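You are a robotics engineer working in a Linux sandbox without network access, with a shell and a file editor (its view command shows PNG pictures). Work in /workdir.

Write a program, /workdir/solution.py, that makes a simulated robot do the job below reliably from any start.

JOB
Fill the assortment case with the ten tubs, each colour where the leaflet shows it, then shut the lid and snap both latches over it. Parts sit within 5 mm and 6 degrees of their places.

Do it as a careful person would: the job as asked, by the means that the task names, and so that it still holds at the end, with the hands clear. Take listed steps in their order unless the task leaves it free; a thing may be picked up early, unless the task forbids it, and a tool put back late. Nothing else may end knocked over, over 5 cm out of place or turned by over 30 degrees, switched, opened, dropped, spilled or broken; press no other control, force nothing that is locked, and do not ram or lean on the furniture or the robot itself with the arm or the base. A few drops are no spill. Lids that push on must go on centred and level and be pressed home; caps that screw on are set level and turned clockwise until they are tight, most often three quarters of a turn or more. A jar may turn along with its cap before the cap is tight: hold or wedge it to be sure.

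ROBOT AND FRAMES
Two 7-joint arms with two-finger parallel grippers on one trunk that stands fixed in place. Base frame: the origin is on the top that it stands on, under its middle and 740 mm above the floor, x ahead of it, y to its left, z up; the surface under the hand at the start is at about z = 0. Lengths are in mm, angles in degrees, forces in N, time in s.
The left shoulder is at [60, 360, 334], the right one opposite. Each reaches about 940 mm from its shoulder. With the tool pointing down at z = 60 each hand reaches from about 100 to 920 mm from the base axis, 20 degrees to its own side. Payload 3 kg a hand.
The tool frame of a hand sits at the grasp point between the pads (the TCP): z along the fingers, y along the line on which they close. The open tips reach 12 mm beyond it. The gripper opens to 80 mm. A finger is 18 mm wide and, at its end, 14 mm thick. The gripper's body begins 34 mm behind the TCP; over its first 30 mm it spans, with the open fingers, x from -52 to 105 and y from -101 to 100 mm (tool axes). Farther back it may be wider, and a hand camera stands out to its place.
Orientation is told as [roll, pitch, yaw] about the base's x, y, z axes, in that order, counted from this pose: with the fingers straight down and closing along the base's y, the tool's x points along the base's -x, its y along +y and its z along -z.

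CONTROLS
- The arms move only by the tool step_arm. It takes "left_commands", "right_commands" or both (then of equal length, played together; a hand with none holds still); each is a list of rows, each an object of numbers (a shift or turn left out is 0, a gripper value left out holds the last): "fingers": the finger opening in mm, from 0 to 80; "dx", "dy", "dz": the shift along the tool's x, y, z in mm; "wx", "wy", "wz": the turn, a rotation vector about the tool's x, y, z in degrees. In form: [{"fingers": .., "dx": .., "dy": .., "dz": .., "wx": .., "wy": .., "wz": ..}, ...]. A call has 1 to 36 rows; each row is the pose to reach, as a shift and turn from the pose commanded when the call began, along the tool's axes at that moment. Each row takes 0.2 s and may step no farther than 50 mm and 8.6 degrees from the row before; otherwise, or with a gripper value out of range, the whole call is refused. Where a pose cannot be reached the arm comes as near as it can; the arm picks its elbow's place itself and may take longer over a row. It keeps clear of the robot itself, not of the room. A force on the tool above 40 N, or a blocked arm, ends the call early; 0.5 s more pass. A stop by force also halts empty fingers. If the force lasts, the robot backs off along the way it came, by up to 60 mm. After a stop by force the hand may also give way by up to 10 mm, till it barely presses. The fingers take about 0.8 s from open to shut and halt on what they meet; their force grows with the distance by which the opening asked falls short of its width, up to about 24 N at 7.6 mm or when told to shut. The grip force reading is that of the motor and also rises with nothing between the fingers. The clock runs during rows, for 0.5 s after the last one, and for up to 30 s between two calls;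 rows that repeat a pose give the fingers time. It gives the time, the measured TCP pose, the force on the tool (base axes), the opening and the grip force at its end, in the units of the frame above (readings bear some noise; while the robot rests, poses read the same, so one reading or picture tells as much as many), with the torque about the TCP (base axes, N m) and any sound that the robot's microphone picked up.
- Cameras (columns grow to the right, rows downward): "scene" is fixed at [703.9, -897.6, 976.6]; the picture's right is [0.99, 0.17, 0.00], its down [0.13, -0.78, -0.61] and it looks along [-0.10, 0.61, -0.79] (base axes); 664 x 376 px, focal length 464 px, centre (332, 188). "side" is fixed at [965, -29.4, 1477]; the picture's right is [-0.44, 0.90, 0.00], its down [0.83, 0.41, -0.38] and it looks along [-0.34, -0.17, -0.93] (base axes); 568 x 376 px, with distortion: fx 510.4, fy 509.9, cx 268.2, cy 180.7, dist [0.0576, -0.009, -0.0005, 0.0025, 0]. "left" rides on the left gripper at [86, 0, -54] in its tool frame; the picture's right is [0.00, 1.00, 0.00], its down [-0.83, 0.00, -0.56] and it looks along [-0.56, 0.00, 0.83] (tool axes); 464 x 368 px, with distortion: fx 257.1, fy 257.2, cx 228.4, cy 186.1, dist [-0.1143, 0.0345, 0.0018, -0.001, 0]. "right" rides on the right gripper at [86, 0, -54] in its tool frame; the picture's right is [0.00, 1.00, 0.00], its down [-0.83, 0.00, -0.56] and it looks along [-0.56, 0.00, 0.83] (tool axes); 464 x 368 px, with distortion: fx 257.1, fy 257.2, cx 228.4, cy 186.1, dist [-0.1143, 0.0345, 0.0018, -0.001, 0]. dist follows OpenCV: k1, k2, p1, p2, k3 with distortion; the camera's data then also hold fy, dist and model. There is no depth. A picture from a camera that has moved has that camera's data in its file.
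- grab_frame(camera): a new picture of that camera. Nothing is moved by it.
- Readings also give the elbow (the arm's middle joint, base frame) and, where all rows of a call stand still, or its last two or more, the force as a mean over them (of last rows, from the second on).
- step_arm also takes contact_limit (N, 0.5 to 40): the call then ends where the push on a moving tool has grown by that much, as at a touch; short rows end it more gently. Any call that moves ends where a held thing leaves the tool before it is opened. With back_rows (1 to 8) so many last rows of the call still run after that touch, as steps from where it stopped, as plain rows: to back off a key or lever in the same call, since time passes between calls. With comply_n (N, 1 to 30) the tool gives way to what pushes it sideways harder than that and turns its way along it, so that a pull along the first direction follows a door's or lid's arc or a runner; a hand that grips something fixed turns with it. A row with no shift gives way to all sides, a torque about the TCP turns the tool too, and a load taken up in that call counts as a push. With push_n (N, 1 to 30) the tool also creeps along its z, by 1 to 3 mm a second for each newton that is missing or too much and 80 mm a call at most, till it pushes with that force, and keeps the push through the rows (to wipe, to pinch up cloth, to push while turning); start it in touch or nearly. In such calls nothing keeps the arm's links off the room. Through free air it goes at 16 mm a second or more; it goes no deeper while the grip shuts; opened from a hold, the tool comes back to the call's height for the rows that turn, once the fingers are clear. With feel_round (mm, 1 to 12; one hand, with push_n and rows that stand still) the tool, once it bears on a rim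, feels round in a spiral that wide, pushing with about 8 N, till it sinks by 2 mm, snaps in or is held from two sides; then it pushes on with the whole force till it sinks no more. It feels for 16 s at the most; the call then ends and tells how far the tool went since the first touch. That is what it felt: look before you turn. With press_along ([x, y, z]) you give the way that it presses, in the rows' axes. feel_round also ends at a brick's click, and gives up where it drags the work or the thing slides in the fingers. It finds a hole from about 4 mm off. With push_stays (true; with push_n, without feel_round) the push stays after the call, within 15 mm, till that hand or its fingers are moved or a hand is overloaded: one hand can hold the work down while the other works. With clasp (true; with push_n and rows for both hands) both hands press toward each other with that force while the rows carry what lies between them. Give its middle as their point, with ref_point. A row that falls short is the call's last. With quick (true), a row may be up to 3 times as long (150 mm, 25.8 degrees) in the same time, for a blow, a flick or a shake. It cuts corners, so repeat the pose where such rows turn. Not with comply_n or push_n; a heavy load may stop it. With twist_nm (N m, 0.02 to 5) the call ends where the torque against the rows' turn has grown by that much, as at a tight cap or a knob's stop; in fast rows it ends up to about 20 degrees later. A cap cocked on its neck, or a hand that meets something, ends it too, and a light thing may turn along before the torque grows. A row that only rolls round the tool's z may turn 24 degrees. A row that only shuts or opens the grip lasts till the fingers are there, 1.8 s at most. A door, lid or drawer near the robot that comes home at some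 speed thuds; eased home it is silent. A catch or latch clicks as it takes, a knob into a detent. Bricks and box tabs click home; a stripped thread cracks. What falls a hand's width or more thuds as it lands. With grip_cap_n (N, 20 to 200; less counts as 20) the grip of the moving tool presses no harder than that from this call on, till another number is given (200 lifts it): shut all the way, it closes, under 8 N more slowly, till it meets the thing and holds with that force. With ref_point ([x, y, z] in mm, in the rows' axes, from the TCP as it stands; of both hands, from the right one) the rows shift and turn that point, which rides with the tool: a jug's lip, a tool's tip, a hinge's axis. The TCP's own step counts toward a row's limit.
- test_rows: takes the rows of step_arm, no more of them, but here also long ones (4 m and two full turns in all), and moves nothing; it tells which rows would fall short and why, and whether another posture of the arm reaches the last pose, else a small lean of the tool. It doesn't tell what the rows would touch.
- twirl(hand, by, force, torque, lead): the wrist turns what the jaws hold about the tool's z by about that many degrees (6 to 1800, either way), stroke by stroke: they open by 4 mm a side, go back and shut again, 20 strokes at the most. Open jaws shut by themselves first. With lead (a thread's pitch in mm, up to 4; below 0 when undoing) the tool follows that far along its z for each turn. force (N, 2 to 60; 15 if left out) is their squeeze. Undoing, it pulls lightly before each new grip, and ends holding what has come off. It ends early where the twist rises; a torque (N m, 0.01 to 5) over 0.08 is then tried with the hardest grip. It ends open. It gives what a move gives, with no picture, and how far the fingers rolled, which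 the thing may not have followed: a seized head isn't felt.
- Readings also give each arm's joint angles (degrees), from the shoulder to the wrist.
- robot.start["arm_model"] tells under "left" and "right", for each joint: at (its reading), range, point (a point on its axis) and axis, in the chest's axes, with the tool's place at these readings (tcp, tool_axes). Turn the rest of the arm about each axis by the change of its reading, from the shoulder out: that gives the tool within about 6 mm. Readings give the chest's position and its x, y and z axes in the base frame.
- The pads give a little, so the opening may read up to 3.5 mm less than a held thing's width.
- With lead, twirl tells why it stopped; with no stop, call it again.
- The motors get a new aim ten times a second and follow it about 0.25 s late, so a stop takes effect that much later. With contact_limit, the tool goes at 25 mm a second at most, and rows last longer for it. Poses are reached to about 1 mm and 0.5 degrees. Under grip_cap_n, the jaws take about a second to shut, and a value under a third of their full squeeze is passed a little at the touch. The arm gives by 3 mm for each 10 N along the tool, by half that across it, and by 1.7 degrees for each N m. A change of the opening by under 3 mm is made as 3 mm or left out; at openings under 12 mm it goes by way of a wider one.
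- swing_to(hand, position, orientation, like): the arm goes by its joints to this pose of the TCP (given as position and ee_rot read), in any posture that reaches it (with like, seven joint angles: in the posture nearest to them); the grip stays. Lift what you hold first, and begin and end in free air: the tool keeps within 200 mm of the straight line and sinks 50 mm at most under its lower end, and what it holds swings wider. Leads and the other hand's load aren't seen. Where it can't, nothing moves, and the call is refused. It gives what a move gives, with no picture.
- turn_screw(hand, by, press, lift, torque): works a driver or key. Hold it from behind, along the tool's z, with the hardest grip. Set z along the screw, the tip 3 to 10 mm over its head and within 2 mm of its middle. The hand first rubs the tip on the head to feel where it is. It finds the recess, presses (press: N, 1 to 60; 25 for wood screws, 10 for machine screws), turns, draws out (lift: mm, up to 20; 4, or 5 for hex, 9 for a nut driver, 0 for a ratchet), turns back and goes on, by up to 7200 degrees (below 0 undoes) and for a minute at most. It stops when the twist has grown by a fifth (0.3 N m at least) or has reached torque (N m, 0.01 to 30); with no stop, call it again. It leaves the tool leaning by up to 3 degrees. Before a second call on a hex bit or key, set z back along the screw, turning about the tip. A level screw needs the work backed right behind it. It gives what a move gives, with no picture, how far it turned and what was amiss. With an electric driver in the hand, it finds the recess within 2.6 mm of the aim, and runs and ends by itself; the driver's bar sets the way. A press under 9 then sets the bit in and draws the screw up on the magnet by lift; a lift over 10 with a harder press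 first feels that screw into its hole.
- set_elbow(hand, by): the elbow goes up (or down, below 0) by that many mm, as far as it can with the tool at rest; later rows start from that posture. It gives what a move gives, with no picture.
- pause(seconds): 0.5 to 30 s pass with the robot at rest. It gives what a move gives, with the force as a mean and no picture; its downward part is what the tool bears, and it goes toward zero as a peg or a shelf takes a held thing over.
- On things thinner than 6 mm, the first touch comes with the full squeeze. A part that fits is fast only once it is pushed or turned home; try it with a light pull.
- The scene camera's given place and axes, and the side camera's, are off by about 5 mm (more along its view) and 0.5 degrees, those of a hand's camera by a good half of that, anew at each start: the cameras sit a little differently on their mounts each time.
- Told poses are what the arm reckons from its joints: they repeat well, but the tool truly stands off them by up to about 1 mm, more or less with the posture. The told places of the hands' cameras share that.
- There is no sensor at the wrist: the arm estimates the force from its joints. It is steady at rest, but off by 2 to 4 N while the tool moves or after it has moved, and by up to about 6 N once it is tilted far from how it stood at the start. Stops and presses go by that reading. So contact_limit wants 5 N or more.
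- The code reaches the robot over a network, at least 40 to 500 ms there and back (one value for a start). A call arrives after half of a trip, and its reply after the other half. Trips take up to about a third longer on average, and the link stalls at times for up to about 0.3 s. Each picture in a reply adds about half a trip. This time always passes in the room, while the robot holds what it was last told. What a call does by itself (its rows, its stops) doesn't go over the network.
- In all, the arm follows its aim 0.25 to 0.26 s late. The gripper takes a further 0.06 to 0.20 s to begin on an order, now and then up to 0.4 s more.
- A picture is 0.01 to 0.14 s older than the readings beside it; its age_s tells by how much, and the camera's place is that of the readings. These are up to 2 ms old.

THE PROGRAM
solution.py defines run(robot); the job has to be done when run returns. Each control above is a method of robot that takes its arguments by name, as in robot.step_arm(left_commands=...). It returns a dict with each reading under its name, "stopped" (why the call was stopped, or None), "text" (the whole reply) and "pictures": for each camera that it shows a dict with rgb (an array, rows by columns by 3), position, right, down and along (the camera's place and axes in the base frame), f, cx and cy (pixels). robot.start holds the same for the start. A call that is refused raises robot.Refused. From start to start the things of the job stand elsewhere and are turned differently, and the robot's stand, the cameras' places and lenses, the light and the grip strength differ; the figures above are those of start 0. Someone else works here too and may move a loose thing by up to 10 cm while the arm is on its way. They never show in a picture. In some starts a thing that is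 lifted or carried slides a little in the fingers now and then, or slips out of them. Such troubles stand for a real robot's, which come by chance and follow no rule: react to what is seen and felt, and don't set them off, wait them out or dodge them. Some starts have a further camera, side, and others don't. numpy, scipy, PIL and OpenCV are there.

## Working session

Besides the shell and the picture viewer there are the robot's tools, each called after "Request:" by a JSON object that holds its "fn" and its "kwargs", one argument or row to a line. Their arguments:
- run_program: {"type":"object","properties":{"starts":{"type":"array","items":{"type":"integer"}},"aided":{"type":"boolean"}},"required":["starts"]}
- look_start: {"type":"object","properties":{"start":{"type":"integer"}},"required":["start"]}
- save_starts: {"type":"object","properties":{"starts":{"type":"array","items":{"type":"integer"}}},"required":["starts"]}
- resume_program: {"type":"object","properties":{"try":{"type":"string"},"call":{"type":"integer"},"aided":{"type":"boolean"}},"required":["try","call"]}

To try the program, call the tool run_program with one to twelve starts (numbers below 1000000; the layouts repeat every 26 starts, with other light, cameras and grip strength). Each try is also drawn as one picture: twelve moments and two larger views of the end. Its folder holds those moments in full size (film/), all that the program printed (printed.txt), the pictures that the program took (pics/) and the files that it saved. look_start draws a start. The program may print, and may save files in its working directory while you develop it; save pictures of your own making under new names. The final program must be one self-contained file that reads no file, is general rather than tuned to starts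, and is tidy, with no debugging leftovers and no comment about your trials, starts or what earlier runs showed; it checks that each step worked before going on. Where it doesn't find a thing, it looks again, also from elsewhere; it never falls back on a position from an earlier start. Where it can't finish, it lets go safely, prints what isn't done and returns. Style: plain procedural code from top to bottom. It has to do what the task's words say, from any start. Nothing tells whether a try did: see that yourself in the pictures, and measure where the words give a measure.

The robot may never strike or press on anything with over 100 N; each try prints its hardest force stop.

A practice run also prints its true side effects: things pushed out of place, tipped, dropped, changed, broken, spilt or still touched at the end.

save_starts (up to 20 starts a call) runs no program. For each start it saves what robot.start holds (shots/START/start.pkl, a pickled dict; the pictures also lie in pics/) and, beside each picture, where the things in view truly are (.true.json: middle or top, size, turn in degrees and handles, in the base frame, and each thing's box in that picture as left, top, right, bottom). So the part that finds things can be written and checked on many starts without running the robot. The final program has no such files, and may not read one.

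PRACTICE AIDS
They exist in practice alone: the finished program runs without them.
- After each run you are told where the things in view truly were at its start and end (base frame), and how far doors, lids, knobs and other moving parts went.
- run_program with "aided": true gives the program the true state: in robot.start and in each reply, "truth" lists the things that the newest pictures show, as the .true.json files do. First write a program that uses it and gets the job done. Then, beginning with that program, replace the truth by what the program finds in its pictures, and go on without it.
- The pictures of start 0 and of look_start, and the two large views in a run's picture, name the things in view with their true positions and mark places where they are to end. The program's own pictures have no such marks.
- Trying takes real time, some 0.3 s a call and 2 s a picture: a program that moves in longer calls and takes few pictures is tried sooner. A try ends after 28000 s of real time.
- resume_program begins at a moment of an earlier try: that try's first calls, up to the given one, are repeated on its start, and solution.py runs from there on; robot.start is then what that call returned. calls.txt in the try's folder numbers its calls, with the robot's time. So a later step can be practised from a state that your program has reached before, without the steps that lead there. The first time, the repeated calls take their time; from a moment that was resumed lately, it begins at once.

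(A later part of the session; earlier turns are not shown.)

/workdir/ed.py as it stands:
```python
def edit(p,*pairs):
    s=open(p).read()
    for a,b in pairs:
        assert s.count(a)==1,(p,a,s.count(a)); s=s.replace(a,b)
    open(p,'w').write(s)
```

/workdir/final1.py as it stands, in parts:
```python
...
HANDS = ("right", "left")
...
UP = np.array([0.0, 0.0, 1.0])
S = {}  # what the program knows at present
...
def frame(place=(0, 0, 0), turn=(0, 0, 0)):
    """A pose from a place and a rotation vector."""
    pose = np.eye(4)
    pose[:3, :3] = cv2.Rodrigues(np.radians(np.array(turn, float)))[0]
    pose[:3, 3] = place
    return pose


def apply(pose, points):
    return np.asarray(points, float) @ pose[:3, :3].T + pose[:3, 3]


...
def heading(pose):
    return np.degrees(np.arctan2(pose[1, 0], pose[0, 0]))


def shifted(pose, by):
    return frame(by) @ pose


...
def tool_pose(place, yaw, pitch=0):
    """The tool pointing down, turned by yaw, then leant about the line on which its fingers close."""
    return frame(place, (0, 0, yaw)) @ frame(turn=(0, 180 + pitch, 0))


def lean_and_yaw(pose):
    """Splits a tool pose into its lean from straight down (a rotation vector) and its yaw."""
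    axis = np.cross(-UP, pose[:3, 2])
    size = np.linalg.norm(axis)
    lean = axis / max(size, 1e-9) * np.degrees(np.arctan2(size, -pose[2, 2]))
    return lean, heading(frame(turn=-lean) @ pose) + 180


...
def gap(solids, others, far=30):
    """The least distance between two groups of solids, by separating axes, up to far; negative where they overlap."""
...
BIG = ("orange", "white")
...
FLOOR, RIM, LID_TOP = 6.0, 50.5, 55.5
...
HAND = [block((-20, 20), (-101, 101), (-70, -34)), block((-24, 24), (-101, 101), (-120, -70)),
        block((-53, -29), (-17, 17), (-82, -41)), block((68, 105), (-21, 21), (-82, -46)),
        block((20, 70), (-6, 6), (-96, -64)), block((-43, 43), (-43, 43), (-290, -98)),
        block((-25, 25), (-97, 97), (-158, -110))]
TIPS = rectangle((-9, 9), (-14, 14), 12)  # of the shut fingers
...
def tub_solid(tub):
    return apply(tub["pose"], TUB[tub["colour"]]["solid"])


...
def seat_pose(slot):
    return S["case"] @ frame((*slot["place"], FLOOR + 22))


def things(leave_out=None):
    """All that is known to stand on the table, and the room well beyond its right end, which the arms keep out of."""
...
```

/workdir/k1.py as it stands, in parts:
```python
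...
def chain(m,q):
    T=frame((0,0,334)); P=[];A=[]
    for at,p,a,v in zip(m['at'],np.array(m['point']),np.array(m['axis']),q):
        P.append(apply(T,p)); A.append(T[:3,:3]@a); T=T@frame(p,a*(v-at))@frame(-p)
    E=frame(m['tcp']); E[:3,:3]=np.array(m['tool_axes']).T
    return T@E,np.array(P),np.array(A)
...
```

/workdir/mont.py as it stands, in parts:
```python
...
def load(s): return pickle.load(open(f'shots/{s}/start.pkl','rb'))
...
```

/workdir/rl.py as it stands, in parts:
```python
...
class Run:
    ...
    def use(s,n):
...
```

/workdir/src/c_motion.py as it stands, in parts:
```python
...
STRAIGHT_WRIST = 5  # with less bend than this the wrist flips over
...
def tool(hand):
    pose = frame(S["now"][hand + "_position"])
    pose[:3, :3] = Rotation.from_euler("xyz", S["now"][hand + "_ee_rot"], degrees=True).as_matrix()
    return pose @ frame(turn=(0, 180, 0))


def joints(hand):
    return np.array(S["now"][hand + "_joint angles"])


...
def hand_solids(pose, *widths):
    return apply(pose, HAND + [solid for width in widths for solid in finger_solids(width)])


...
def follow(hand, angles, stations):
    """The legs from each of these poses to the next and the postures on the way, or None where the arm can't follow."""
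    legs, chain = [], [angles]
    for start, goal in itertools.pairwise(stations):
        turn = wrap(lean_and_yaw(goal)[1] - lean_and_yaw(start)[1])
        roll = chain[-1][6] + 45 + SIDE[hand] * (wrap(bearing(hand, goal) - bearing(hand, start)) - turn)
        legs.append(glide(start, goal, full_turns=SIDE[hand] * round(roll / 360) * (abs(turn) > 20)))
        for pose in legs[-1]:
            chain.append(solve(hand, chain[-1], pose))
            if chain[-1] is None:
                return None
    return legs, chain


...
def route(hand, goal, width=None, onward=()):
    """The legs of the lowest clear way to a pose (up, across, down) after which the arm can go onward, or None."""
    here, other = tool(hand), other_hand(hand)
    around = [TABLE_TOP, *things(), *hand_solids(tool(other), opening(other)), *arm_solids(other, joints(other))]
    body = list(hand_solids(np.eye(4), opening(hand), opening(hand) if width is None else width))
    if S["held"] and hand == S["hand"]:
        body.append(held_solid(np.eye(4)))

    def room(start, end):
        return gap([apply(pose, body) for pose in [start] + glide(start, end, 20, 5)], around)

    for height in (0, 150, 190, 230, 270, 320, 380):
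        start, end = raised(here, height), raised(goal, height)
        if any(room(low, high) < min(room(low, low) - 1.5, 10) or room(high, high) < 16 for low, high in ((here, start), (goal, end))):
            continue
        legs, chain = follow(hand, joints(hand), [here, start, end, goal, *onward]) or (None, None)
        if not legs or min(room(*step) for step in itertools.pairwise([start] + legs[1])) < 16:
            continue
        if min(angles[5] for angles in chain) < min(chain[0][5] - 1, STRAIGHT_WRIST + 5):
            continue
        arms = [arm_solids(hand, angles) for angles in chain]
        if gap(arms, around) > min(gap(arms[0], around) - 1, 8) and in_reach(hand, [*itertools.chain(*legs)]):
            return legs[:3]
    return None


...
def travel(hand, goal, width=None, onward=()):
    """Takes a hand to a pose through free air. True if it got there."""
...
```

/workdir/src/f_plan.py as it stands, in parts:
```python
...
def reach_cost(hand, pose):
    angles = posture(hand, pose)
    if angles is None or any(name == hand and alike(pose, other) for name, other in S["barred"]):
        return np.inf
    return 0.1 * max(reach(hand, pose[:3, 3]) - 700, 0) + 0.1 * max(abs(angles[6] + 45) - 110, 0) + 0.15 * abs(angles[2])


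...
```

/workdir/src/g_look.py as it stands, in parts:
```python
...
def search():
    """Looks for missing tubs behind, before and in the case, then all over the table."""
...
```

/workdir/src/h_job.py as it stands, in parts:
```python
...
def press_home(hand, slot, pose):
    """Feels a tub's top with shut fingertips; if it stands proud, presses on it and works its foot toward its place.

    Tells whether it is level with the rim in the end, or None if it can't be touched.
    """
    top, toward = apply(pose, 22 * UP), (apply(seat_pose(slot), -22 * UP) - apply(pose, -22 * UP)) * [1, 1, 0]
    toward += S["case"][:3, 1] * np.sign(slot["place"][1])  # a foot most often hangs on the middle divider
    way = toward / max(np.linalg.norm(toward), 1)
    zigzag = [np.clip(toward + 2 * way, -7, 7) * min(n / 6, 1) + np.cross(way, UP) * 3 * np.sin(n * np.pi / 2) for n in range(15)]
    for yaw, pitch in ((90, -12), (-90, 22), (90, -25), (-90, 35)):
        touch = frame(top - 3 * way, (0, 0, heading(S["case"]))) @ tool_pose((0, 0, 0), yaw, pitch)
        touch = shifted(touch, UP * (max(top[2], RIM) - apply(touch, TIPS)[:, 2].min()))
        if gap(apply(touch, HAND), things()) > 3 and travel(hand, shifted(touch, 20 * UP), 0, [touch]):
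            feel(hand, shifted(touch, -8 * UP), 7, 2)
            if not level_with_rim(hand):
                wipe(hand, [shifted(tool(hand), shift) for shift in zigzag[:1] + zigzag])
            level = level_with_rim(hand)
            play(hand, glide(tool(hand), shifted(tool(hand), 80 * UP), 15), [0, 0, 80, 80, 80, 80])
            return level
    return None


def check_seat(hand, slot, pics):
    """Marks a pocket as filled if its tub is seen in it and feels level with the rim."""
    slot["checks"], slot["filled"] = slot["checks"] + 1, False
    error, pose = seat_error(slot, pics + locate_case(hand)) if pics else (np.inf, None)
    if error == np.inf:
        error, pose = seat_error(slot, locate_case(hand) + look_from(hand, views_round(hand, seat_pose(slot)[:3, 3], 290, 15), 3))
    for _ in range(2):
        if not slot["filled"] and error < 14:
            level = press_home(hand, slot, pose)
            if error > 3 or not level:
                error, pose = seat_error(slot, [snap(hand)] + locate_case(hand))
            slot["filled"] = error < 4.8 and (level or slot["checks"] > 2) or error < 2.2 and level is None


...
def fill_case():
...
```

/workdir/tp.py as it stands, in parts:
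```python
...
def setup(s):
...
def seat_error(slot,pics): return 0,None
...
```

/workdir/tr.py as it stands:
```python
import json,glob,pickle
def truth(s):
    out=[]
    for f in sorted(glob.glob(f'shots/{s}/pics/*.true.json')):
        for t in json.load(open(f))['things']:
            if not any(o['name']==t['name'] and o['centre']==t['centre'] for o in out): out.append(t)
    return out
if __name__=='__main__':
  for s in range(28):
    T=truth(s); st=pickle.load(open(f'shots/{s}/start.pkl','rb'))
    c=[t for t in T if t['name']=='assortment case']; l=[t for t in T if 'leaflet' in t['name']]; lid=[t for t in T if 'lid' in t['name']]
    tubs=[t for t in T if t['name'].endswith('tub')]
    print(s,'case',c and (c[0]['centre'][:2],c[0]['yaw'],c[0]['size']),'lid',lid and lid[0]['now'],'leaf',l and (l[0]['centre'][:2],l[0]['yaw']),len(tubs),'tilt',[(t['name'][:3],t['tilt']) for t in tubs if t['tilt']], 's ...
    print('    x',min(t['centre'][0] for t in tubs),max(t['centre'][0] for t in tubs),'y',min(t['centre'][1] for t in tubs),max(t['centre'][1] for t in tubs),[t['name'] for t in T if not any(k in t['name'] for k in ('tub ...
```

```bash
cd /workdir; cat runs/049_start100/log.txt | cut -c1-190 | head -150
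```

```text
   0  1163s search_near [ 530.3 -131.3  150.4]
  10  1179s search_near = missing [] green [ 529.1 -131.7   73.2] tilt0 err[0.1 0.3 1.2] tilt0
  14  1184s  locate_case = True q0.75 case [ 523.3 -167.6] 89.9 err[-1.6 -0. ] -0.1
  14  1184s  seat_error = 1.7 orange q0.97 top[-0.6  1.5  0.3] true[ 0.6  1.2 -0. ] z28 tilt0
  17  1184s  locate_case = True q0.71 case [ 523.3 -167.5] 89.9 err[-1.5 -0. ] -0.1
  17  1184s  seat_error = 2.1 orange q0.96 top[-0.7  1.7 -1. ] true[ 0.5  1.3 -0. ] z28 tilt0
  17  1184s check_seat = True
  20  1184s  locate_case = True q0.72 case [ 523.4 -167.6] 89.9 err[-1.6 -0.1] -0.1
  20  1184s  seat_error = 1.7 white q0.68 top[ 1.5 -0.6 -0.4] true[ 1.6 -0.5 -0. ] z28 tilt0
  24  1191s    STOP stopped in row 13 (right hand): force changed by as much as
  24  1194s   feel = left 7.8 F[0.7 1.2 2.1]
  24  1194s   level_with_rim = True right 50.2
  24  1194s   level_with_rim = True right 50.2
  25  1196s  press_home = True
  25  1196s check_seat = True
  29  1199s  locate_case = True q0.76 case [ 523.6 -167.4] 89.9 err[-1.4 -0.3] -0.1
  29  1199s  seat_error = 4.3 red q0.88 top[0.2 0.6 1.1] true[-0.2  1.7 -0. ] z28 tilt0
  32  1199s  locate_case = True q0.79 case [ 523.5 -167.5] 89.9 err[-1.5 -0.2] -0.1
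  32  1199s  seat_error = 2.5 red q0.91 top[ 1.2  1.6 -1.5] true[-0.1  1.7 -0. ] z28 tilt0
  35  1199s  locate_case = True q0.77 case [ 523.5 -167.4] 89.9 err[-1.4 -0.2] -0.1
  35  1199s  seat_error = 3.4 red q0.91 top[ 1.5  1.9 -2.4] true[-0.2  1.6 -0. ] z28 tilt0
  35  1199s check_seat = False
  38  1199s  locate_case = True q0.78 case [ 523.5 -167.4] 89.9 err[-1.4 -0.2] -0.1
  38  1199s  seat_error = 5.4 red q0.90 top[2.2 0.9 4.8] true[-0.1  0.3 -0. ] z28 tilt0
  41  1206s    STOP stopped in row 15 (right hand): force changed by as much as
  41  1210s   feel = left 3.7 F[ 0.7 -0.2  0.6]
  41  1210s   level_with_rim = True right 50.3
  41  1210s   level_with_rim = True right 50.3
  42  1213s  press_home = True
  46  1215s  locate_case = True q0.78 case [ 523.6 -167.3] 89.9 err[-1.3 -0.3] -0.1
  46  1215s  seat_error = 2.9 red q0.93 top[ 0.5 -0.3  2.9] true[-0.2  0.4 -0. ] z28 tilt0
  46  1215s check_seat = True
  49  1215s  locate_case = True q0.78 case [ 523.7 -167.3] 89.9 err[-1.3 -0.4] -0.1
  49  1215s  seat_error = 1.1 yellow q0.80 top[-0.1 -0.5 -1. ] true[-0.2  0.6 -0. ] z28 tilt0
  53  1225s    STOP stopped in row 13 (right hand): force changed by as much as
  53  1228s   feel = left 7.6 F[0.9 0.6 2.3]
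  53  1228s   level_with_rim = True right 50.1
  53  1228s   level_with_rim = True right 50.1
  54  1231s  press_home = True
  54  1231s check_seat = True
  58  1233s  locate_case = True q0.70 case [ 524.3 -167. ] 89.9 err[-1. -1.] -0.1
  58  1233s  seat_error = 2.7 yellow q0.80 top[-0.7  0.6  2.1] true[-1.5  3.2  2. ] z30 tilt5
  62  1241s    STOP stopped in row 13 (right hand): force changed by as much as
  62  1245s   feel = left 7.7 F[ 0.3  0.5 -0.2]
  62  1245s   level_with_rim = False right 51.8
  62  1245s   wipe from [-21.3 -25.1  65.4] to [-20.5 -31.1  65.4] rows 16
  64  1250s   wipe = at [-20.1 -30.3  63.5] F[-0.6  2.8  8.7] tips49.9
  64  1250s   level_with_rim = True right 49.9
  65  1253s  press_home = True
  65  1253s check_seat = True
  69  1256s  locate_case = True q0.77 case [ 523.5 -167.5] 89.9 err[-1.5 -0.2] -0.1
  69  1256s  seat_error = 2.6 blue q0.89 top[0.5 1.5 2.1] true[ 1.   1.5 -0. ] z28 tilt0
  72  1256s  locate_case = True q0.76 case [ 523.5 -167.5] 89.9 err[-1.5 -0.2] -0.1
  72  1256s  seat_error = 1.7 blue q0.86 top[-0.2  1.6 -0.4] true[ 1.   1.5 -0. ] z28 tilt0
  72  1256s check_seat = True
  75  1256s  locate_case = True q0.77 case [ 523.5 -167.5] 89.9 err[-1.5 -0.2] -0.1
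  75  1256s  seat_error = 3.2 blue q0.62 top[ 0.8 -1.3  2.8] true[ 0.9 -0.4 -0. ] z28 tilt0
  78  1256s  locate_case = True q0.77 case [ 523.5 -167.5] 89.9 err[-1.5 -0.2] -0.1
  78  1256s  seat_error = 3.2 blue q0.62 top[ 0.9 -1.3  2.8] true[ 1.  -0.4 -0. ] z28 tilt0
  81  1256s  locate_case = True q0.78 case [ 523.5 -167.5] 89.9 err[-1.5 -0.2] -0.1
  81  1256s  seat_error = 3.1 blue q0.62 top[ 0.9 -1.2  2.7] true[ 1.  -0.4 -0. ] z28 tilt0
  81  1256s check_seat = False
  84  1256s  locate_case = True q0.77 case [ 523.5 -167.5] 89.9 err[-1.5 -0.2] -0.1
  84  1256s  seat_error = 0.8 green q0.57 top[-0.5  0.2  0.3] true[ 1.   0.6 -0. ] z28 tilt0
  87  1269s    STOP stopped in row 3 (right hand): force passed its limit at 78
  87  1270s   travel = FAILED right [ 548.4 -148.    85.5] at [ 549.1 -148.8  109.2] [-119.4  -47.6  130.8   99.7   39.7   88.8   -5.4]
  92  1274s  locate_case = True q0.62 case [ 523.9 -167.1] 90.0 err[-1.1 -0.6] 0.0
  92  1274s  seat_error = 1.0 green q0.54 top[-0.4 -0.1 -0.9] true[ 0.6  0.9 -0. ] z28 tilt0
  92  1274s check_seat = True
  92  1274s  search_near [ 413.9 -237.1    0. ]
 101  1286s  search_near = missing ['blue'] red [494.8 -65.3  29.2] tilt2 err[ 0.8 -0.3  1.2] tilt0
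 101  1286s  search_near [413.9 -97.1   0. ]
 110  1304s  search_near = missing [] blue [ 497.9 -104.2   29.1] tilt4 err[1.9 0.8 1.1] tilt0
 110  1304s search = missing []
 113  1308s  locate_case = True q0.80 case [ 523.6 -167.5] 89.8 err[-1.5 -0.3] -0.2
 122  1323s  seat_error = 2.1 red q0.97 top[0.5 1.4 0.8] true[-0.1  1.9 -0. ] z28 tilt0
 126  1326s  locate_case = True q0.75 case [ 523.3 -167.5] 89.9 err[-1.5 -0. ] -0.1
 126  1326s  seat_error = 1.5 red q0.88 top[0.4 1.  0.1] true[-0.   1.5 -0. ] z28 tilt0
 126  1326s check_seat = True
 128  1326s  locate_case = True q0.75 case [ 523.4 -167.6] 89.9 err[-1.6 -0.1] -0.1
 137  1343s  seat_error = 2.9 blue q0.73 top[ 1.3 -1.5  2.1] true[ 1.  -0.5 -0. ] z28 tilt0
 141  1346s  locate_case = True q0.78 case [ 523.5 -167.7] 89.9 err[-1.7 -0.2] -0.1
 141  1346s  seat_error = 2.7 blue q0.64 top[ 1.2 -1.4  1.9] true[ 1.1 -0.4 -0. ] z28 tilt0
 141  1346s check_seat = True
 141  1346s move_tub green [ 529.1 -131.7   73.2] tilt0 err[1.1 5.3 1.2] tilt0 right cost1 w40 at[ 0.  0. 17.] -> spot
 144  1354s   find_again = q0.92 moved[ 5.5 11.3] green [ 529.4 -137.2   73.3] tilt1 err[ 1.4 -0.2  1.3] tilt0
 146  1360s   feel = left 0.5 F[ 0.6 -0.7 -0.1]
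 148  1365s  take = True w39.1
 149  1365s  check_hold = True w39.1 est[-1.7  0.7 15.8] true[-2.3  1.1 17.2]
 149  1365s  set_down 
 152  1368s   check_hold = True w39.1 est[-1.5  1.3 15.9] true[-2.1  0.9 17.2]
 153  1368s    STOP stopped in row 16 (right hand): force changed by as much as
 153  1373s   feel = left 25.6 F[ 0.  -1.5  0.6] low14
 155  1377s  search_near [520.4  70.2 132.1]
 167  1397s  search_near = missing [] green [519.1  69.8  33.4] tilt1 err[ 0.1 -0.2 -0.6] tilt0
 167  1397s move_tub green [519.1  69.8  33.4] tilt1 err[ 0.1 -0.2 -0.6] tilt0 left cost7 w40 at[ 0.  0. 17.] -> [20.5 28. ]
 170  1403s  locate_case = True q0.75 case [ 523.2 -165.9] 89.9 err[0.1 0.1] -0.1
 173  1406s   find_again = q0.99 moved[0.2 0.9] green [518.9  69.9  33.2] tilt1 err[-0.1 -0.1 -0.8] tilt0
 175  1412s   feel = left 0.6 F[0.4 0.1 1.2]
 177  1417s  take = True w39.8
 178  1417s  check_hold = True w39.8 est[ 1.6 -0.1 16. ] true[ 1.7 -0.1 15.4]
 187  1427s   check_hold = True w39.8 est[ 1.9 -0.2 15.8] true[ 1.9 -0.5 15.3]
 189  1432s   feel = left 0.6 F[ 1.7 -1.2  1.5] low30
 191  1435s  put_in = True
 195  1438s   locate_case = True q0.78 case [ 523.3 -166.1] 90.0 err[-0.1 -0. ] -0.0
 195  1438s   seat_error = 2.0 green q0.80 top[ 0.9 -1.6  0.9] true[ 0.6 -0.6 -0. ] z28 tilt0
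 198  1441s     STOP stopped in row 13 (left hand): force changed by as much as 
 198  1444s    feel = left 6.9 F[ 1.  -1.   1.7]
 198  1444s    level_with_rim = True left 49.8
 198  1444s    level_with_rim = True left 49.8
 199  1447s   press_home = True
 199  1447s  check_seat = True
 205  1459s  locate_case = True q0.76 case [ 524.4 -166.8] 89.9 err[-0.8 -1.1] -0.1
 211  1466s  seat_error = 1.7 orange q0.99 top[0.5 1.5 0.6] true[ 0.7  2.1 -0. ] z28 tilt0
 211  1466s  seat_error = 2.3 white q0.97 top[2.1 0.1 0.8] true[ 1.9  0.6 -0. ] z28 tilt0
 211  1466s  seat_error = 1.9 red q0.99 top[0.6 1.7 0.2] true[-0.8  2.6 -0. ] z28 tilt0
 211  1466s  seat_error = 2.2 red q0.95 top[0.9 0.4 1.9] true[ 0.4  1.1 -0. ] z28 tilt0
 211  1466s  seat_error = 1.2 yellow q0.76 top[ 0.4 -0.2  1.2] true[ 0.4  0.2 -0. ] z28 tilt0
 211  1466s  seat_error = 1.4 yellow q0.82 top[ 0.5 -0.2  1.3] true[ 0.4  0.3 -0. ] z28 tilt0
 211  1466s  seat_error = 1.9 blue q0.99 top[-0.2  1.7  0.9] true[ 0.2  2.3 -0. ] z28 tilt0
 211  1466s  seat_error = 2.2 blue q0.92 top[ 1.2 -1.   1.6] true[ 0.2  0.5 -0. ] z28 tilt0
 211  1466s  seat_error = 2.5 green q0.81 top[ 1.5 -0.8  1.8] true[ 0.2  0.4 -0. ] z28 tilt0
 211  1466s  seat_error = 4.1 green q0.82 top[-0.6  0.7  4. ] true[ 0.4  0.4 -0. ] z28 tilt0
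 211  1466s all_seated = True
 211  1466s FILL True
```

```bash
cd /workdir; cat tp.py | head -80; cat > t5.py <<'EOF'
from rl import *
import pickle
r=Run('049_start100')
st=pickle.load(open('shots/0/start.pkl','rb'))
n=min(r.states,key=lambda k:abs(k-14)); r.use(n)
class R: start=st
S['robot']=R
for stray in (True,False):
  if not stray: S['tubs']=[]
  for slot in S['slots']:
    pose=seat_pose(slot); top=apply(pose,22*UP); out=[]
    for yaw,pitch in ((90,-12),(-90,22),(90,-25),(-90,35),(90,0),(90,12),(-90,0),(-90,12)):
        touch = frame(top, (0, 0, heading(S["case"]))) @ tool_pose((0, 0, 0), yaw, pitch)
        touch = shifted(touch, UP * (max(top[2], RIM) - apply(touch, TIPS)[:, 2].min()))
        out.append(f"{gap(apply(touch,HAND),things()):5.1f}/"+"".join(h[0] if reach_cost(h,touch)<np.inf else '-' for h in HANDS))
    print(f"{slot['colour']:7s}",slot['place'],*out)
EOF
python3 t5.py
```

```text
"""offline test of the real job logic with mocked robot and vision"""
import sys,time,glob,pickle,types,copy
for f in sorted(glob.glob('src/[a-y]_*.py')): exec(compile(open(f).read(),f,'exec'))
np.set_printoptions(suppress=True,linewidth=200,precision=1)
from tr import truth
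class Mock:
    class Refused(Exception): pass
    def __init__(s,start): s.start=start; s.calls=0; s.swings=0; s.loaded=0; s.high=0
    def put(s,h,T,q):
        e=Rotation.from_matrix((T@frame(turn=(0,180,0)))[:3,:3]).as_euler('xyz',degrees=True)
        return {h+'_position':T[:3,3].tolist(),h+'_ee_rot':e.tolist(),h+'_joint angles':list(q),'stopped':None}
    def step_arm(s,**k):
        h='left' if 'left_commands' in k else 'right'; T=tool(h); rows=k[h+'_commands']; s.calls+=1; assert len(rows)<=36
        P=[T@frame([r.get(a,0) for a in('dx','dy','dz')],[r.get(a,0) for a in('wx','wy','wz')]) for r in rows]
        q=joints(h); at=T
        for a,b in zip([T]+P,P):
            d,w=apart(a,b); assert d<=50 and w<=8.6,(d,w)
            n=solve(h,q,b,0)
            if n is None: print('   SHORT',h,q,b[:3,3],sys._getframe(3).f_code.co_name,sys._getframe(4).f_code.co_name); break
            q,at=n,b
        r=s.put(h,at,q)
        if S['held']: s.high=max(s.high,at[2,3])
        if 'fingers' in rows[-1]: r[h+'_width']=max(rows[-1]['fingers'],W['width'] if sys._getframe(3).f_code.co_name=='take' else 0)
        return r
    def test_rows(s,**k): return dict(text='ok')
    def swing_to(s,hand,position,orientation,like): s.swings+=1; s.loaded+=bool(S['held']); T=arm(hand,like)[0]; assert np.linalg.norm(T[:3,3]-position)<3; return s.put(hand,T,like)
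W=dict(width=0,loose=[])
def setup(s):
    st=pickle.load(open(f'shots/{s}/start.pkl','rb')); S.clear()
    chest=frame(st['chest position']); chest[:3,:3]=np.transpose(st['chest axes'])
    S.update(robot=Mock(st),now=dict(st),chest=chest,held=None,lid=108,latches={x:65 for x in LATCH_X},hand='right',heard='',missed=[],barred=[],detours=[],case_seen_by=None,tubs=[],slots=[],case=None,leaflet=None,table_end=None)
    S['shoulder']={h:arm(h,joints(h))[1][1] for h in HANDS}
    for h in HANDS[::-1]: move(h,raised(tool(h),380)); assert park(h)
    try: S.update(pickle.load(open(f'v/w{s}.pkl','rb')))
    except FileNotFoundError:
        c=[t for t in truth(s) if t['name']=='assortment case'][0]; S['case']=frame([*c['centre'][:2],0],(0,0,c['yaw']))@frame((0,2.7,0))
        S['leaflet']=frame((S['case'][0,3]-170,S['case'][1,3]+230,0),(0,0,90))
    for t in S['tubs']: t['sure']=True
    for t in S['slots']: t['checks']=0
    S['table_end']={532:-745,482:-795,432:-845}.get(round(([t for t in truth(s) if 'cloth' in t['name']] or [dict(centre=[0,432])])[0]['centre'][1]),-845); S['spots']=[(r,p) for r,p in S.get('spots',[]) if p[1]>S['table_end']+100]
def snap(hand): return dict(tool=tool(hand))
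def unhidden(pic,*a): return pic
def find_again(pic,tub): return tub['pose']
def check_hold(hand,pic): return True
def case_has_moved(pic): return False
def seat_error(slot,pics): return 0,None
def locate_case(hand):
    yaw=lean_and_yaw(tool(hand))[1]; yaws=sorted(heading(S["case"])+np.array([90,-90]),key=lambda o:abs(wrap(o-yaw)))
    S['case_seen_by']=hand; return look_from(hand,[view_pose(apply(S["case"],(0,-20,330)),0,o,20) for o in yaws]+views_round(hand,apply(S["case"],30*UP),350),1)
_let_go=let_go
def let_go(hand):
    if sys._getframe(1).f_code.co_name=='set_down':
        P=tool(hand)@inverse(S['held']['grip']); c=S['held']['colour']; ax=abs(P[2,:3]).argmax(); v=P[:3,ax]*np.sign(P[2,ax]); k=np.cross(v,UP); P[:3,:3]=frame(turn=k/(np.linalg.norm(k)+1e-9)*np.degrees(np.arccos(min(v[2],1))))[:3,:3]@P[:3,:3]; P[2,3]-=apply(P,TUB[c]['solid'])[:,2].min()
        W['loose'].append(dict(colour=c,pose=P,sure=True)); W['what']=f"spot{P[:2,3].round()}t{turns_left(c,P)}"
    else: W['what']=f"in{held_solid(tool(hand))[:,2].min():.0f}"
    _let_go(hand)
def search_near(place): S['tubs']+=W['loose']; W['loose']=[]
def search(): pass
_move_tub=move_tub
def move_tub(p):
    W.update(width=p['width'],what='FAIL'); R=S['robot']; sw=R.swings,R.loaded; R.high=0; j=_move_tub(p)
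    if V or p['cost']>36 or 'in' not in W['what'] or R.loaded>sw[1]: print(f"  {p['tub']['colour'][:3]} {p['hand'][0]} c{p['cost']:.0f} w{p['width']:.0f} {W['what']} sw{R.swings-sw[0]}/{R.loaded-sw[1]} z{R.high:.0f}",end=';')
if __name__=='__main__':
    V=len(sys.argv)>2
    for s in eval(sys.argv[1]):
        t0=time.time(); setup(s); print(s,'yaw%.0f'%heading(S['case']),len(S['tubs']),end=''); r=fill_case(); print('  =>',r,sum(x['filled'] for x in S['slots']),'calls',S['robot'].calls,'sw',S['robot'].swings,'t%.0f'%(time.time()-t0))
orange  [-82.  28.]  -2.0/rl -18.3/r-  -6.3/r-  -6.4/r-  -5.9/rl -16.1/r- -15.0/rl -20.4/rl
white   [ 82. -28.]   2.1/rl   3.2/rl   3.7/rl   5.4/rl   1.3/rl  -2.0/-l  -0.6/rl   2.1/rl
red     [102.5  28. ]  -2.0/rl -18.3/rl  -7.7/rl -13.3/rl  -5.9/rl -16.1/rl -15.0/rl -20.4/rl
red     [-102.5  -28. ]  18.4/r-  21.1/r-  21.5/r-  20.2/r-  16.8/r-  15.6/r-  -0.6/r-  17.6/r-
yellow  [-61.5 -28. ]   2.1/rl   3.2/r-   3.7/r-   5.4/r-   1.3/rl  -2.0/r-  -0.6/rl   2.1/rl
yellow  [-20.5 -28. ]   2.1/rl   3.2/rl   3.7/r-   5.4/r-   1.3/rl  -2.0/r-  -0.6/rl   2.1/rl
blue    [-20.5  28. ]  -2.0/rl -18.3/rl  -7.7/rl -13.3/rl  -5.9/rl -16.1/rl -15.0/rl -20.4/rl
blue    [61.5 28. ]  -2.0/rl -18.3/rl  -7.7/rl -13.3/rl  -5.9/rl -16.1/rl -15.0/rl -20.4/rl
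green   [20.5 28. ]  -2.0/rl -18.3/rl  -7.7/rl -15.3/rl  -5.9/rl -16.1/rl -15.0/rl -20.4/rl
green   [ 20.5 -28. ]   2.1/rl   3.2/rl   3.7/rl   5.4/r-   1.3/rl  -2.0/rl  -0.6/rl   2.1/rl
orange  [-82.  28.]   6.9/rl -18.3/r-  11.5/r-   6.3/r-  -5.9/rl -16.1/r- -15.0/rl -20.4/rl
white   [ 82. -28.]  30.0/rl  30.0/rl  30.0/rl  20.2/rl  30.0/rl  30.0/-l  -0.6/rl  17.6/rl
red     [102.5  28. ]   6.9/rl -18.3/rl  11.5/rl   6.3/rl  -5.9/rl -16.1/rl -15.0/rl -20.4/rl
red     [-102.5  -28. ]  30.0/r-  30.0/r-  30.0/r-  20.2/r-  30.0/r-  30.0/r-  -0.6/r-  17.6/r-
yellow  [-61.5 -28. ]  30.0/rl  30.0/r-  30.0/r-  20.2/r-  30.0/rl  30.0/r-  -0.6/rl  17.6/rl
yellow  [-20.5 -28. ]  30.0/rl  30.0/rl  30.0/r-  20.2/r-  30.0/rl  30.0/r-  -0.6/rl  17.6/rl
blue    [-20.5  28. ]   6.9/rl -18.3/rl  15.5/rl   6.3/rl  -5.9/rl -16.1/rl -15.0/rl -20.4/rl
blue    [61.5 28. ]   6.9/rl -18.3/rl  11.5/rl   6.3/rl  -5.9/rl -16.1/rl -15.0/rl -20.4/rl
green   [20.5 28. ]   6.9/rl -18.3/rl  15.5/rl   6.3/rl  -5.9/rl -16.1/rl -15.0/rl -20.4/rl
green   [ 20.5 -28. ]  30.0/rl  30.0/rl  30.0/rl  20.2/r-  30.0/rl  30.0/rl  -0.6/rl  17.6/rl
```

```bash
cd /workdir; cat > e_.py <<'EOF'
from ed import edit
edit('src/h_job.py',
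('''        if gap(apply(touch, HAND), things()) > 3 and travel(hand, shifted(touch, 20 * UP), 0, [touch]):
''','''        clear = gap(apply(touch, HAND), things()) > 3 and gap(hand_solids(touch, 0), [tub_solid(tub) for tub in S["tubs"]]) > 8
        if clear and travel(hand, shifted(touch, 20 * UP), 0, [touch]):
'''),
('''            slot["filled"] = error < 4.8 and (level or slot["checks"] > 2) or error < 2.2 and level is None
''','''            by_sight = level is None and error < (2.2 if slot["colour"] in BIG else 2.9)
            slot["filled"] = by_sight or error < 4.8 and (level or slot["checks"] > 2)
'''))
edit('tp.py',('def seat_error(slot,pics): return 0,None','''def seat_error(slot,pics): return 0,seat_pose(slot)
def level_with_rim(hand): return True
_press_home=press_home
def press_home(hand,slot,pose):
    sw=S['robot'].swings; r=_press_home(hand,slot,pose)
    if r is None or S['robot'].swings>sw: print(f"  TOUCH {r} {hand} {slot['colour']} {slot['place']} sw{S['robot'].swings-sw}",end=';')
    return r'''))
EOF
python3 e_.py
(python3 tp.py "list(range(0,13))" > v/tpa.txt 2>&1 &) ; timeout 560 python3 tp.py "list(range(13,26))" > v/tpb.txt 2>&1; cat v/tpa.txt v/tpb.txt | cut -c1-330
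```

```text
13 yaw100 0  => True 0 calls 7 sw 0 t0
14 yaw86 10  blu r c9 w55 spot[470. 111.]t0 sw0/0 z142;  => True 10 calls 189 sw 0 t19
15 yaw15 10  gre r c20 w55 spot[ 657. -658.]t0 sw0/0 z150;  gre l c38 w40 spot[485. 135.]t0 sw0/0 z140;  => True 10 calls 223 sw 0 t43
16 yaw168 0  => True 0 calls 7 sw 0 t0
17 yaw1 10  TOUCH True right orange [-82.  28.] sw1;  ora r c36 w55 in13 sw1/0 z156;  blu l c2 w55 spot[500. 140.]t0 sw0/0 z150;  gre l c2 w55 spot[500. 140.]t0 sw0/0 z150;  => True 10 calls 208 sw 1 t43
18 yaw91 0  => True 0 calls 7 sw 0 t0
19 yaw-47 10  ora r c37 w55 in15 sw1/0 z230;  TOUCH True right white [ 82. -28.] sw1;  TOUCH True right red [-102.5  -28. ] sw1;  TOUCH True right yellow [-20.5 -28. ] sw1;  TOUCH True right blue [61.5 28. ] sw1;  => True 10 calls 208 sw 6 t35
20 yaw93 0  => True 0 calls 7 sw 0 t0
21 yaw90 0  => True 0 calls 7 sw 0 t0
22 yaw90 0  => True 0 calls 7 sw 0 t0
23 yaw78 0  => True 0 calls 7 sw 0 t0
24 yaw91 0  => True 0 calls 7 sw 0 t0
25 yaw86 0  => True 0 calls 7 sw 0 t0
```

```bash
cd /workdir; sleep 45; cat v/tpa.txt | cut -c1-330; cat src/*.py > solution.py; python3 -c "import ast;ast.parse(open('solution.py').read())"
```

```text
0 yaw88 10  => True 10 calls 185 sw 1 t22
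1 yaw78 0  => True 0 calls 7 sw 0 t0
2 yaw-175 10  => True 10 calls 191 sw 1 t36
3 yaw-36 10  ora r c40 w55 in15 sw1/0 z190;  blu r c28 w40 in29 sw2/1 z360;  => True 10 calls 197 sw 3 t30
4 yaw97 10  red r c20 w55 spot[ 394. -670.]t0 sw1/1 z360;  => True 10 calls 191 sw 1 t29
5 yaw-174 0  => True 0 calls 7 sw 0 t0
6 yaw90 10  => True 10 calls 180 sw 1 t23
7 yaw176 10Traceback (most recent call last):
  File "/workdir/tp.py", line 72, in <module>
    t0=time.time(); setup(s); print(s,'yaw%.0f'%heading(S['case']),len(S['tubs']),end=''); r=fill_case(); print('  =>',r,sum(x['filled'] for x in S['slots']),'calls',S['robot'].calls,'sw',S['robot'].swings,'t%.0f'%(time.time()-t0))
                                                                                             ~~~~~~~~~^^
  File "src/h_job.py", line 267, in fill_case
    move_tub(plan)
    ~~~~~~~~^^^^^^
  File "/workdir/tp.py", line 67, in move_tub
    W.update(width=p['width'],what='FAIL'); R=S['robot']; sw=R.swings,R.loaded; R.high=0; j=_move_tub(p)
                                                                                            ~~~~~~~~~^^^
  File "src/h_job.py", line 220, in move_tub
    set_down(hand)
    ~~~~~~~~^^^^^^
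  File "src/h_job.py", line 150, in set_down
    if travel(hand, shifted(pose, 65 * UP), onward=[pose]) and holding(hand):
       ~~~~~~^^^^^^^^^^^^^^^^^^^^^^^^^^^^^^^^^^^^^^^^^^^^^
  File "src/c_motion.py", line 237, in travel
    swing(hand, tool_pose((500, -300 * SIDE[hand], 380), 0), (0, 0, 0, 120, 0, 60, 0))
    ~~~~~^^^^^^^^^^^^^^^^^^^^^^^^^^^^^^^^^^^^^^^^^^^^^^^^^^^^^^^^^^^^^^^^^^^^^^^^^^^^^
  File "src/c_motion.py", line 217, in swing
    return ask("swing_to", hand=hand, position=pose[:3, 3].tolist(), orientation=turn.tolist(), like=[*map(float, angles)])
  File "src/c_motion.py", line 131, in ask
    reply = getattr(S["robot"], control)(**arguments)
  File "/workdir/tp.py", line 26, in swing_to
    def swing_to(s,hand,position,orientation,like): s.swings+=1; s.loaded+=bool(S['held']); T=arm(hand,like)[0]; assert np.linalg.norm(T[:3,3]-position)<3; return s.put(hand,T,like)
                                                                                                                        ^^^^^^^^^^^^^^^^^^^^^^^^^^^^^^^^^^
AssertionError
```

```bash
cd /workdir; cat > t6.py <<'EOF'
import sys
sys.argv=['x','[7]','v']
exec(open('tp.py').read().replace("if __name__=='__main__':","if 0:"))
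V=True
_play=play
def play(hand,poses,*a,**k):
    r=_play(hand,poses,*a,**k)
    if joints(hand)[5]<20: print('\n   ',[sys._getframe(i).f_code.co_name for i in range(1,6)],hand,joints(hand),tool(hand)[:3,3],lean_and_yaw(tool(hand)))
    return r
setup(7)
try: fill_case()
except AssertionError: pass
EOF
python3 t6.py 2>&1 | cut -c1-260
```

```text
  ora r c28 w55 in14 sw0/0 z270;  whi r c9 w55 in30 sw0/0 z148;  red r c9 w40 in28 sw0/0 z149;  yel r c3 w40 in8 sw0/0 z270;  yel l c11 w40 in28 sw0/0 z150;
    ['move', 'travel', 'set_down', 'move_tub', 'move_tub'] left [  10.9   -4.9   -8.7  141.4  -10.2   -4.6 -171.5] [649.6 319.6 360. ] (array([ -3.3, -47.9,   0. ]), np.float64(176.14423932529894))
```

```bash
cd /workdir; cat > e_.py <<'EOF'
from ed import edit
edit('src/c_motion.py',
('''            if chain[-1] is None:
                return None
''','''            if chain[-1] is None or chain[-1][5] < min(angles[5] - 1, STRAIGHT_WRIST + 5):
                return None
'''),
('''        if min(angles[5] for angles in chain) < min(chain[0][5] - 1, STRAIGHT_WRIST + 5):
            continue
''',''))
EOF
python3 e_.py; cat > t6.py <<'EOF'
import sys
sys.argv=['x','[7]','v']
exec(open('tp.py').read().replace("if __name__=='__main__':","if 0:"))
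V=True
_travel=travel
def travel(hand,goal,*a,**k):
    q=joints(hand); T=tool(hand); sw=S['robot'].swings
    r=_travel(hand,goal,*a,**k)
    if not r or S['robot'].swings>sw: print('\n   ',r,[sys._getframe(i).f_code.co_name for i in range(1,3)],hand,q,T[:3,3],*lean_and_yaw(T),'->',goal[:3,3],*lean_and_yaw(goal),joints(hand))
    return r
setup(7)
print(fill_case())
EOF
python3 t6.py 2>&1 | cut -c1-300
```

```text
  ora r c28 w55 in14 sw0/0 z270;  whi r c9 w55 in30 sw0/0 z148;  red r c9 w40 in28 sw0/0 z149;  yel r c3 w40 in8 sw0/0 z270;  yel l c11 w40 in28 sw0/0 z150;
    False ['set_down', 'move_tub'] left [   0.2   69.7   49.1   52.5  -27.6   90.6 -133.5] [690.7  29.8 128.7] [-5.7 25.1  0. ] 190.43562692512307 -> [650.  320.   94.5] [ -3.2 -47.9   0. ] 176.12976399423394 [   0.2   69.7   49.1   52.5  -27.6   90.6 -133.5]
  gre l c20 w55 spot[668. 210.]t0 sw0/0 z129;  gre l c5 w40 in28 sw0/0 z139;
    False ['<genexpr>', 'take'] right [-117.9   -6.5  153.   122.6  -13.8   65.1  -43.7] [ 496.9 -101.2  249.8] [-19.9   1.4   0. ] 85.85604514057206 -> [ 469.6 -352.4  147.6] [20.9 -4.   0. ] 82.6459714624921 [ 17.3 -29.2 -22.2 143.8  11.8  60.9 -90.7]
  red r c42 w40 in28 sw1/0 z270;
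    True ['<genexpr>', 'take'] right [ 111.   -55.6  -87.1  152.1  -71.4   73.3 -186.5] [ 386.9 -201.   136.1] [-12.    0.9   0. ] 265.85604514057206 -> [ 577.6 -423.5  137.3] [-12.3  26.7   0. ] 21.3067995451741 [  7.6  25.8 -11.  112.   -9.3  69.2 -19.4]
  blu r c14 w40 in30 sw1/0 z230;  blu l c11 w40 in28 sw0/0 z150;  gre r c32 w40 in30 sw0/0 z230;True
```

```bash
cd /workdir; ls v/w*.pkl | tr '\n' ' '; cat > t7.py <<'EOF'
import glob,pickle,os,re
import numpy as np
have={int(re.search(r'w(\d+)',f).group(1)) for f in glob.glob('v/w*.pkl')}
for d in sorted(glob.glob('runs/*_start*'),reverse=True):
    s=int(d.split('start')[1])%26
    if s in have or not os.path.exists(d+'/states.pkl'): continue
    D=pickle.load(open(d+'/states.pkl','rb'))
    for n,st in D['states'].items():
        S=st['S']
        if len(S['tubs'])==10 and S['case_seen_by'] is not None or len(S['tubs'])==10 and n>75:
            if any(x['filled'] for x in S['slots']): break
            pickle.dump(dict(case=S['case'],leaflet=S['leaflet'],slots=S['slots'],tubs=S['tubs'],spots=D['spots']),open(f'v/w{s}.pkl','wb')); have.add(s); print(d,s,n); break
print(sorted(set(range(26))-have))
EOF
python3 t7.py; ls shots | tr '\n' ' '
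```

```text
v/w0.pkl v/w11.pkl v/w12.pkl v/w14.pkl v/w15.pkl v/w17.pkl v/w19.pkl v/w2.pkl v/w3.pkl v/w4.pkl v/w6.pkl v/w7.pkl v/w8.pkl v/w9.pkl runs/048_start99 21 59
runs/048_start103 25 57
runs/048_start102 24 59
runs/048_start101 23 58
runs/048_start100 22 59
runs/046_start98 20 60
runs/046_start96 18 61
runs/046_start94 16 59
runs/045_start91 13 59
runs/045_start88 10 60
runs/035_start83 5 60
runs/035_start79 1 61
[]
0 1 10 1000 1001 1002 1003 1004 1005 1006 1007 1008 1009 1010 1011 1012 1013 1014 1015 1016 1017 1018 1019 11 12 13 14 15 16 17 18 19 2 20 21 22 23 24 25 26 27 3 4 5 6 7 8 9 
```

```bash
cd /workdir; (python3 tp.py "list(range(0,13))" > v/tpa.txt 2>&1 &) ; timeout 570 python3 tp.py "list(range(13,26))" > v/tpb.txt 2>&1; sleep 5; cat v/tpa.txt v/tpb.txt | cut -c1-330
```

```text
13 yaw100 10  => True 10 calls 194 sw 0 t24
14 yaw86 10  blu r c9 w55 spot[470. 111.]t0 sw0/0 z142;  => True 10 calls 189 sw 0 t20
15 yaw15 10  gre r c20 w55 spot[ 657. -658.]t0 sw0/0 z150;  gre l c38 w40 spot[485. 135.]t0 sw0/0 z140;  => True 10 calls 223 sw 0 t42
16 yaw168 10  => True 10 calls 199 sw 2 t33
17 yaw1 10  TOUCH True right orange [-82.  28.] sw1;  ora r c36 w55 in13 sw1/0 z156;  blu l c2 w55 spot[500. 140.]t0 sw0/0 z150;  gre l c2 w55 spot[500. 140.]t0 sw0/0 z150;  => True 10 calls 208 sw 1 t44
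18 yaw91 10  ora r c37 w55 in14 sw0/0 z158;  => True 10 calls 184 sw 1 t22
19 yaw-47 10  ora r c37 w55 in15 sw1/0 z230;  TOUCH True right white [ 82. -28.] sw1;  TOUCH True right red [-102.5  -28. ] sw1;  TOUCH True right yellow [-20.5 -28. ] sw1;  TOUCH True right blue [61.5 28. ] sw1;  => True 10 calls 208 sw 6 t36
20 yaw93 10  => True 10 calls 185 sw 0 t20
21 yaw90 10  => True 10 calls 178 sw 0 t20
22 yaw90 10  gre r c20 w55 spot[ 504. -647.]t0 sw0/0 z131;  blu l c20 w55 spot[673. 264.]t0 sw0/0 z130;  => True 10 calls 211 sw 0 t27
23 yaw78 10  => True 10 calls 185 sw 1 t21
24 yaw91 10  => True 10 calls 183 sw 0 t24
25 yaw86 10  => True 10 calls 180 sw 0 t21
```

```bash
cd /workdir; sleep 30; cat v/tpa.txt | cut -c1-330; pgrep -f tp.py
```

```text
0 yaw88 10  => True 10 calls 185 sw 1 t23
1 yaw78 10  => True 10 calls 182 sw 0 t17
2 yaw-175 10  => True 10 calls 191 sw 1 t34
3 yaw-36 10  ora r c40 w55 in15 sw1/0 z190;  blu r c28 w40 in29 sw2/1 z360;  => True 10 calls 197 sw 3 t29
4 yaw97 10  red r c20 w55 spot[ 394. -670.]t0 sw1/1 z360;  => True 10 calls 191 sw 1 t30
5 yaw-174 10  => True 10 calls 191 sw 2 t34
6 yaw90 10  => True 10 calls 180 sw 1 t23
7 yaw176 10  gre l c20 w55 spot[668. 210.]t0 sw0/0 z129;  red r c42 w40 in28 sw1/0 z270;  => True 10 calls 213 sw 2 t33
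8 yaw157 9  => False 9 calls 174 sw 1 t33
9 yaw-68 10  ora r c43 w55 in17 sw1/0 z154;  TOUCH True right white [ 82. -28.] sw1;  TOUCH True right green [ 20.5 -28. ] sw1;  => True 10 calls 207 sw 4 t46
10 yaw95 10  => True 10 calls 185 sw 0 t20
11 yaw84 10  gre r c20 w55 spot[ 549. -439.]t0 sw0/0 z131;  gre l c23 w55 spot[578. 306.]t0 sw0/0 z130;  => True 10 calls 206 sw 0 t29
12 yaw90 10  gre r c11 w55 spot[500. 109.]t0 sw0/0 z190;  => True 10 calls 199 sw 0 t27
```

```bash
cd /workdir; cat src/*.py > solution.py
```

```text
(no output)
```

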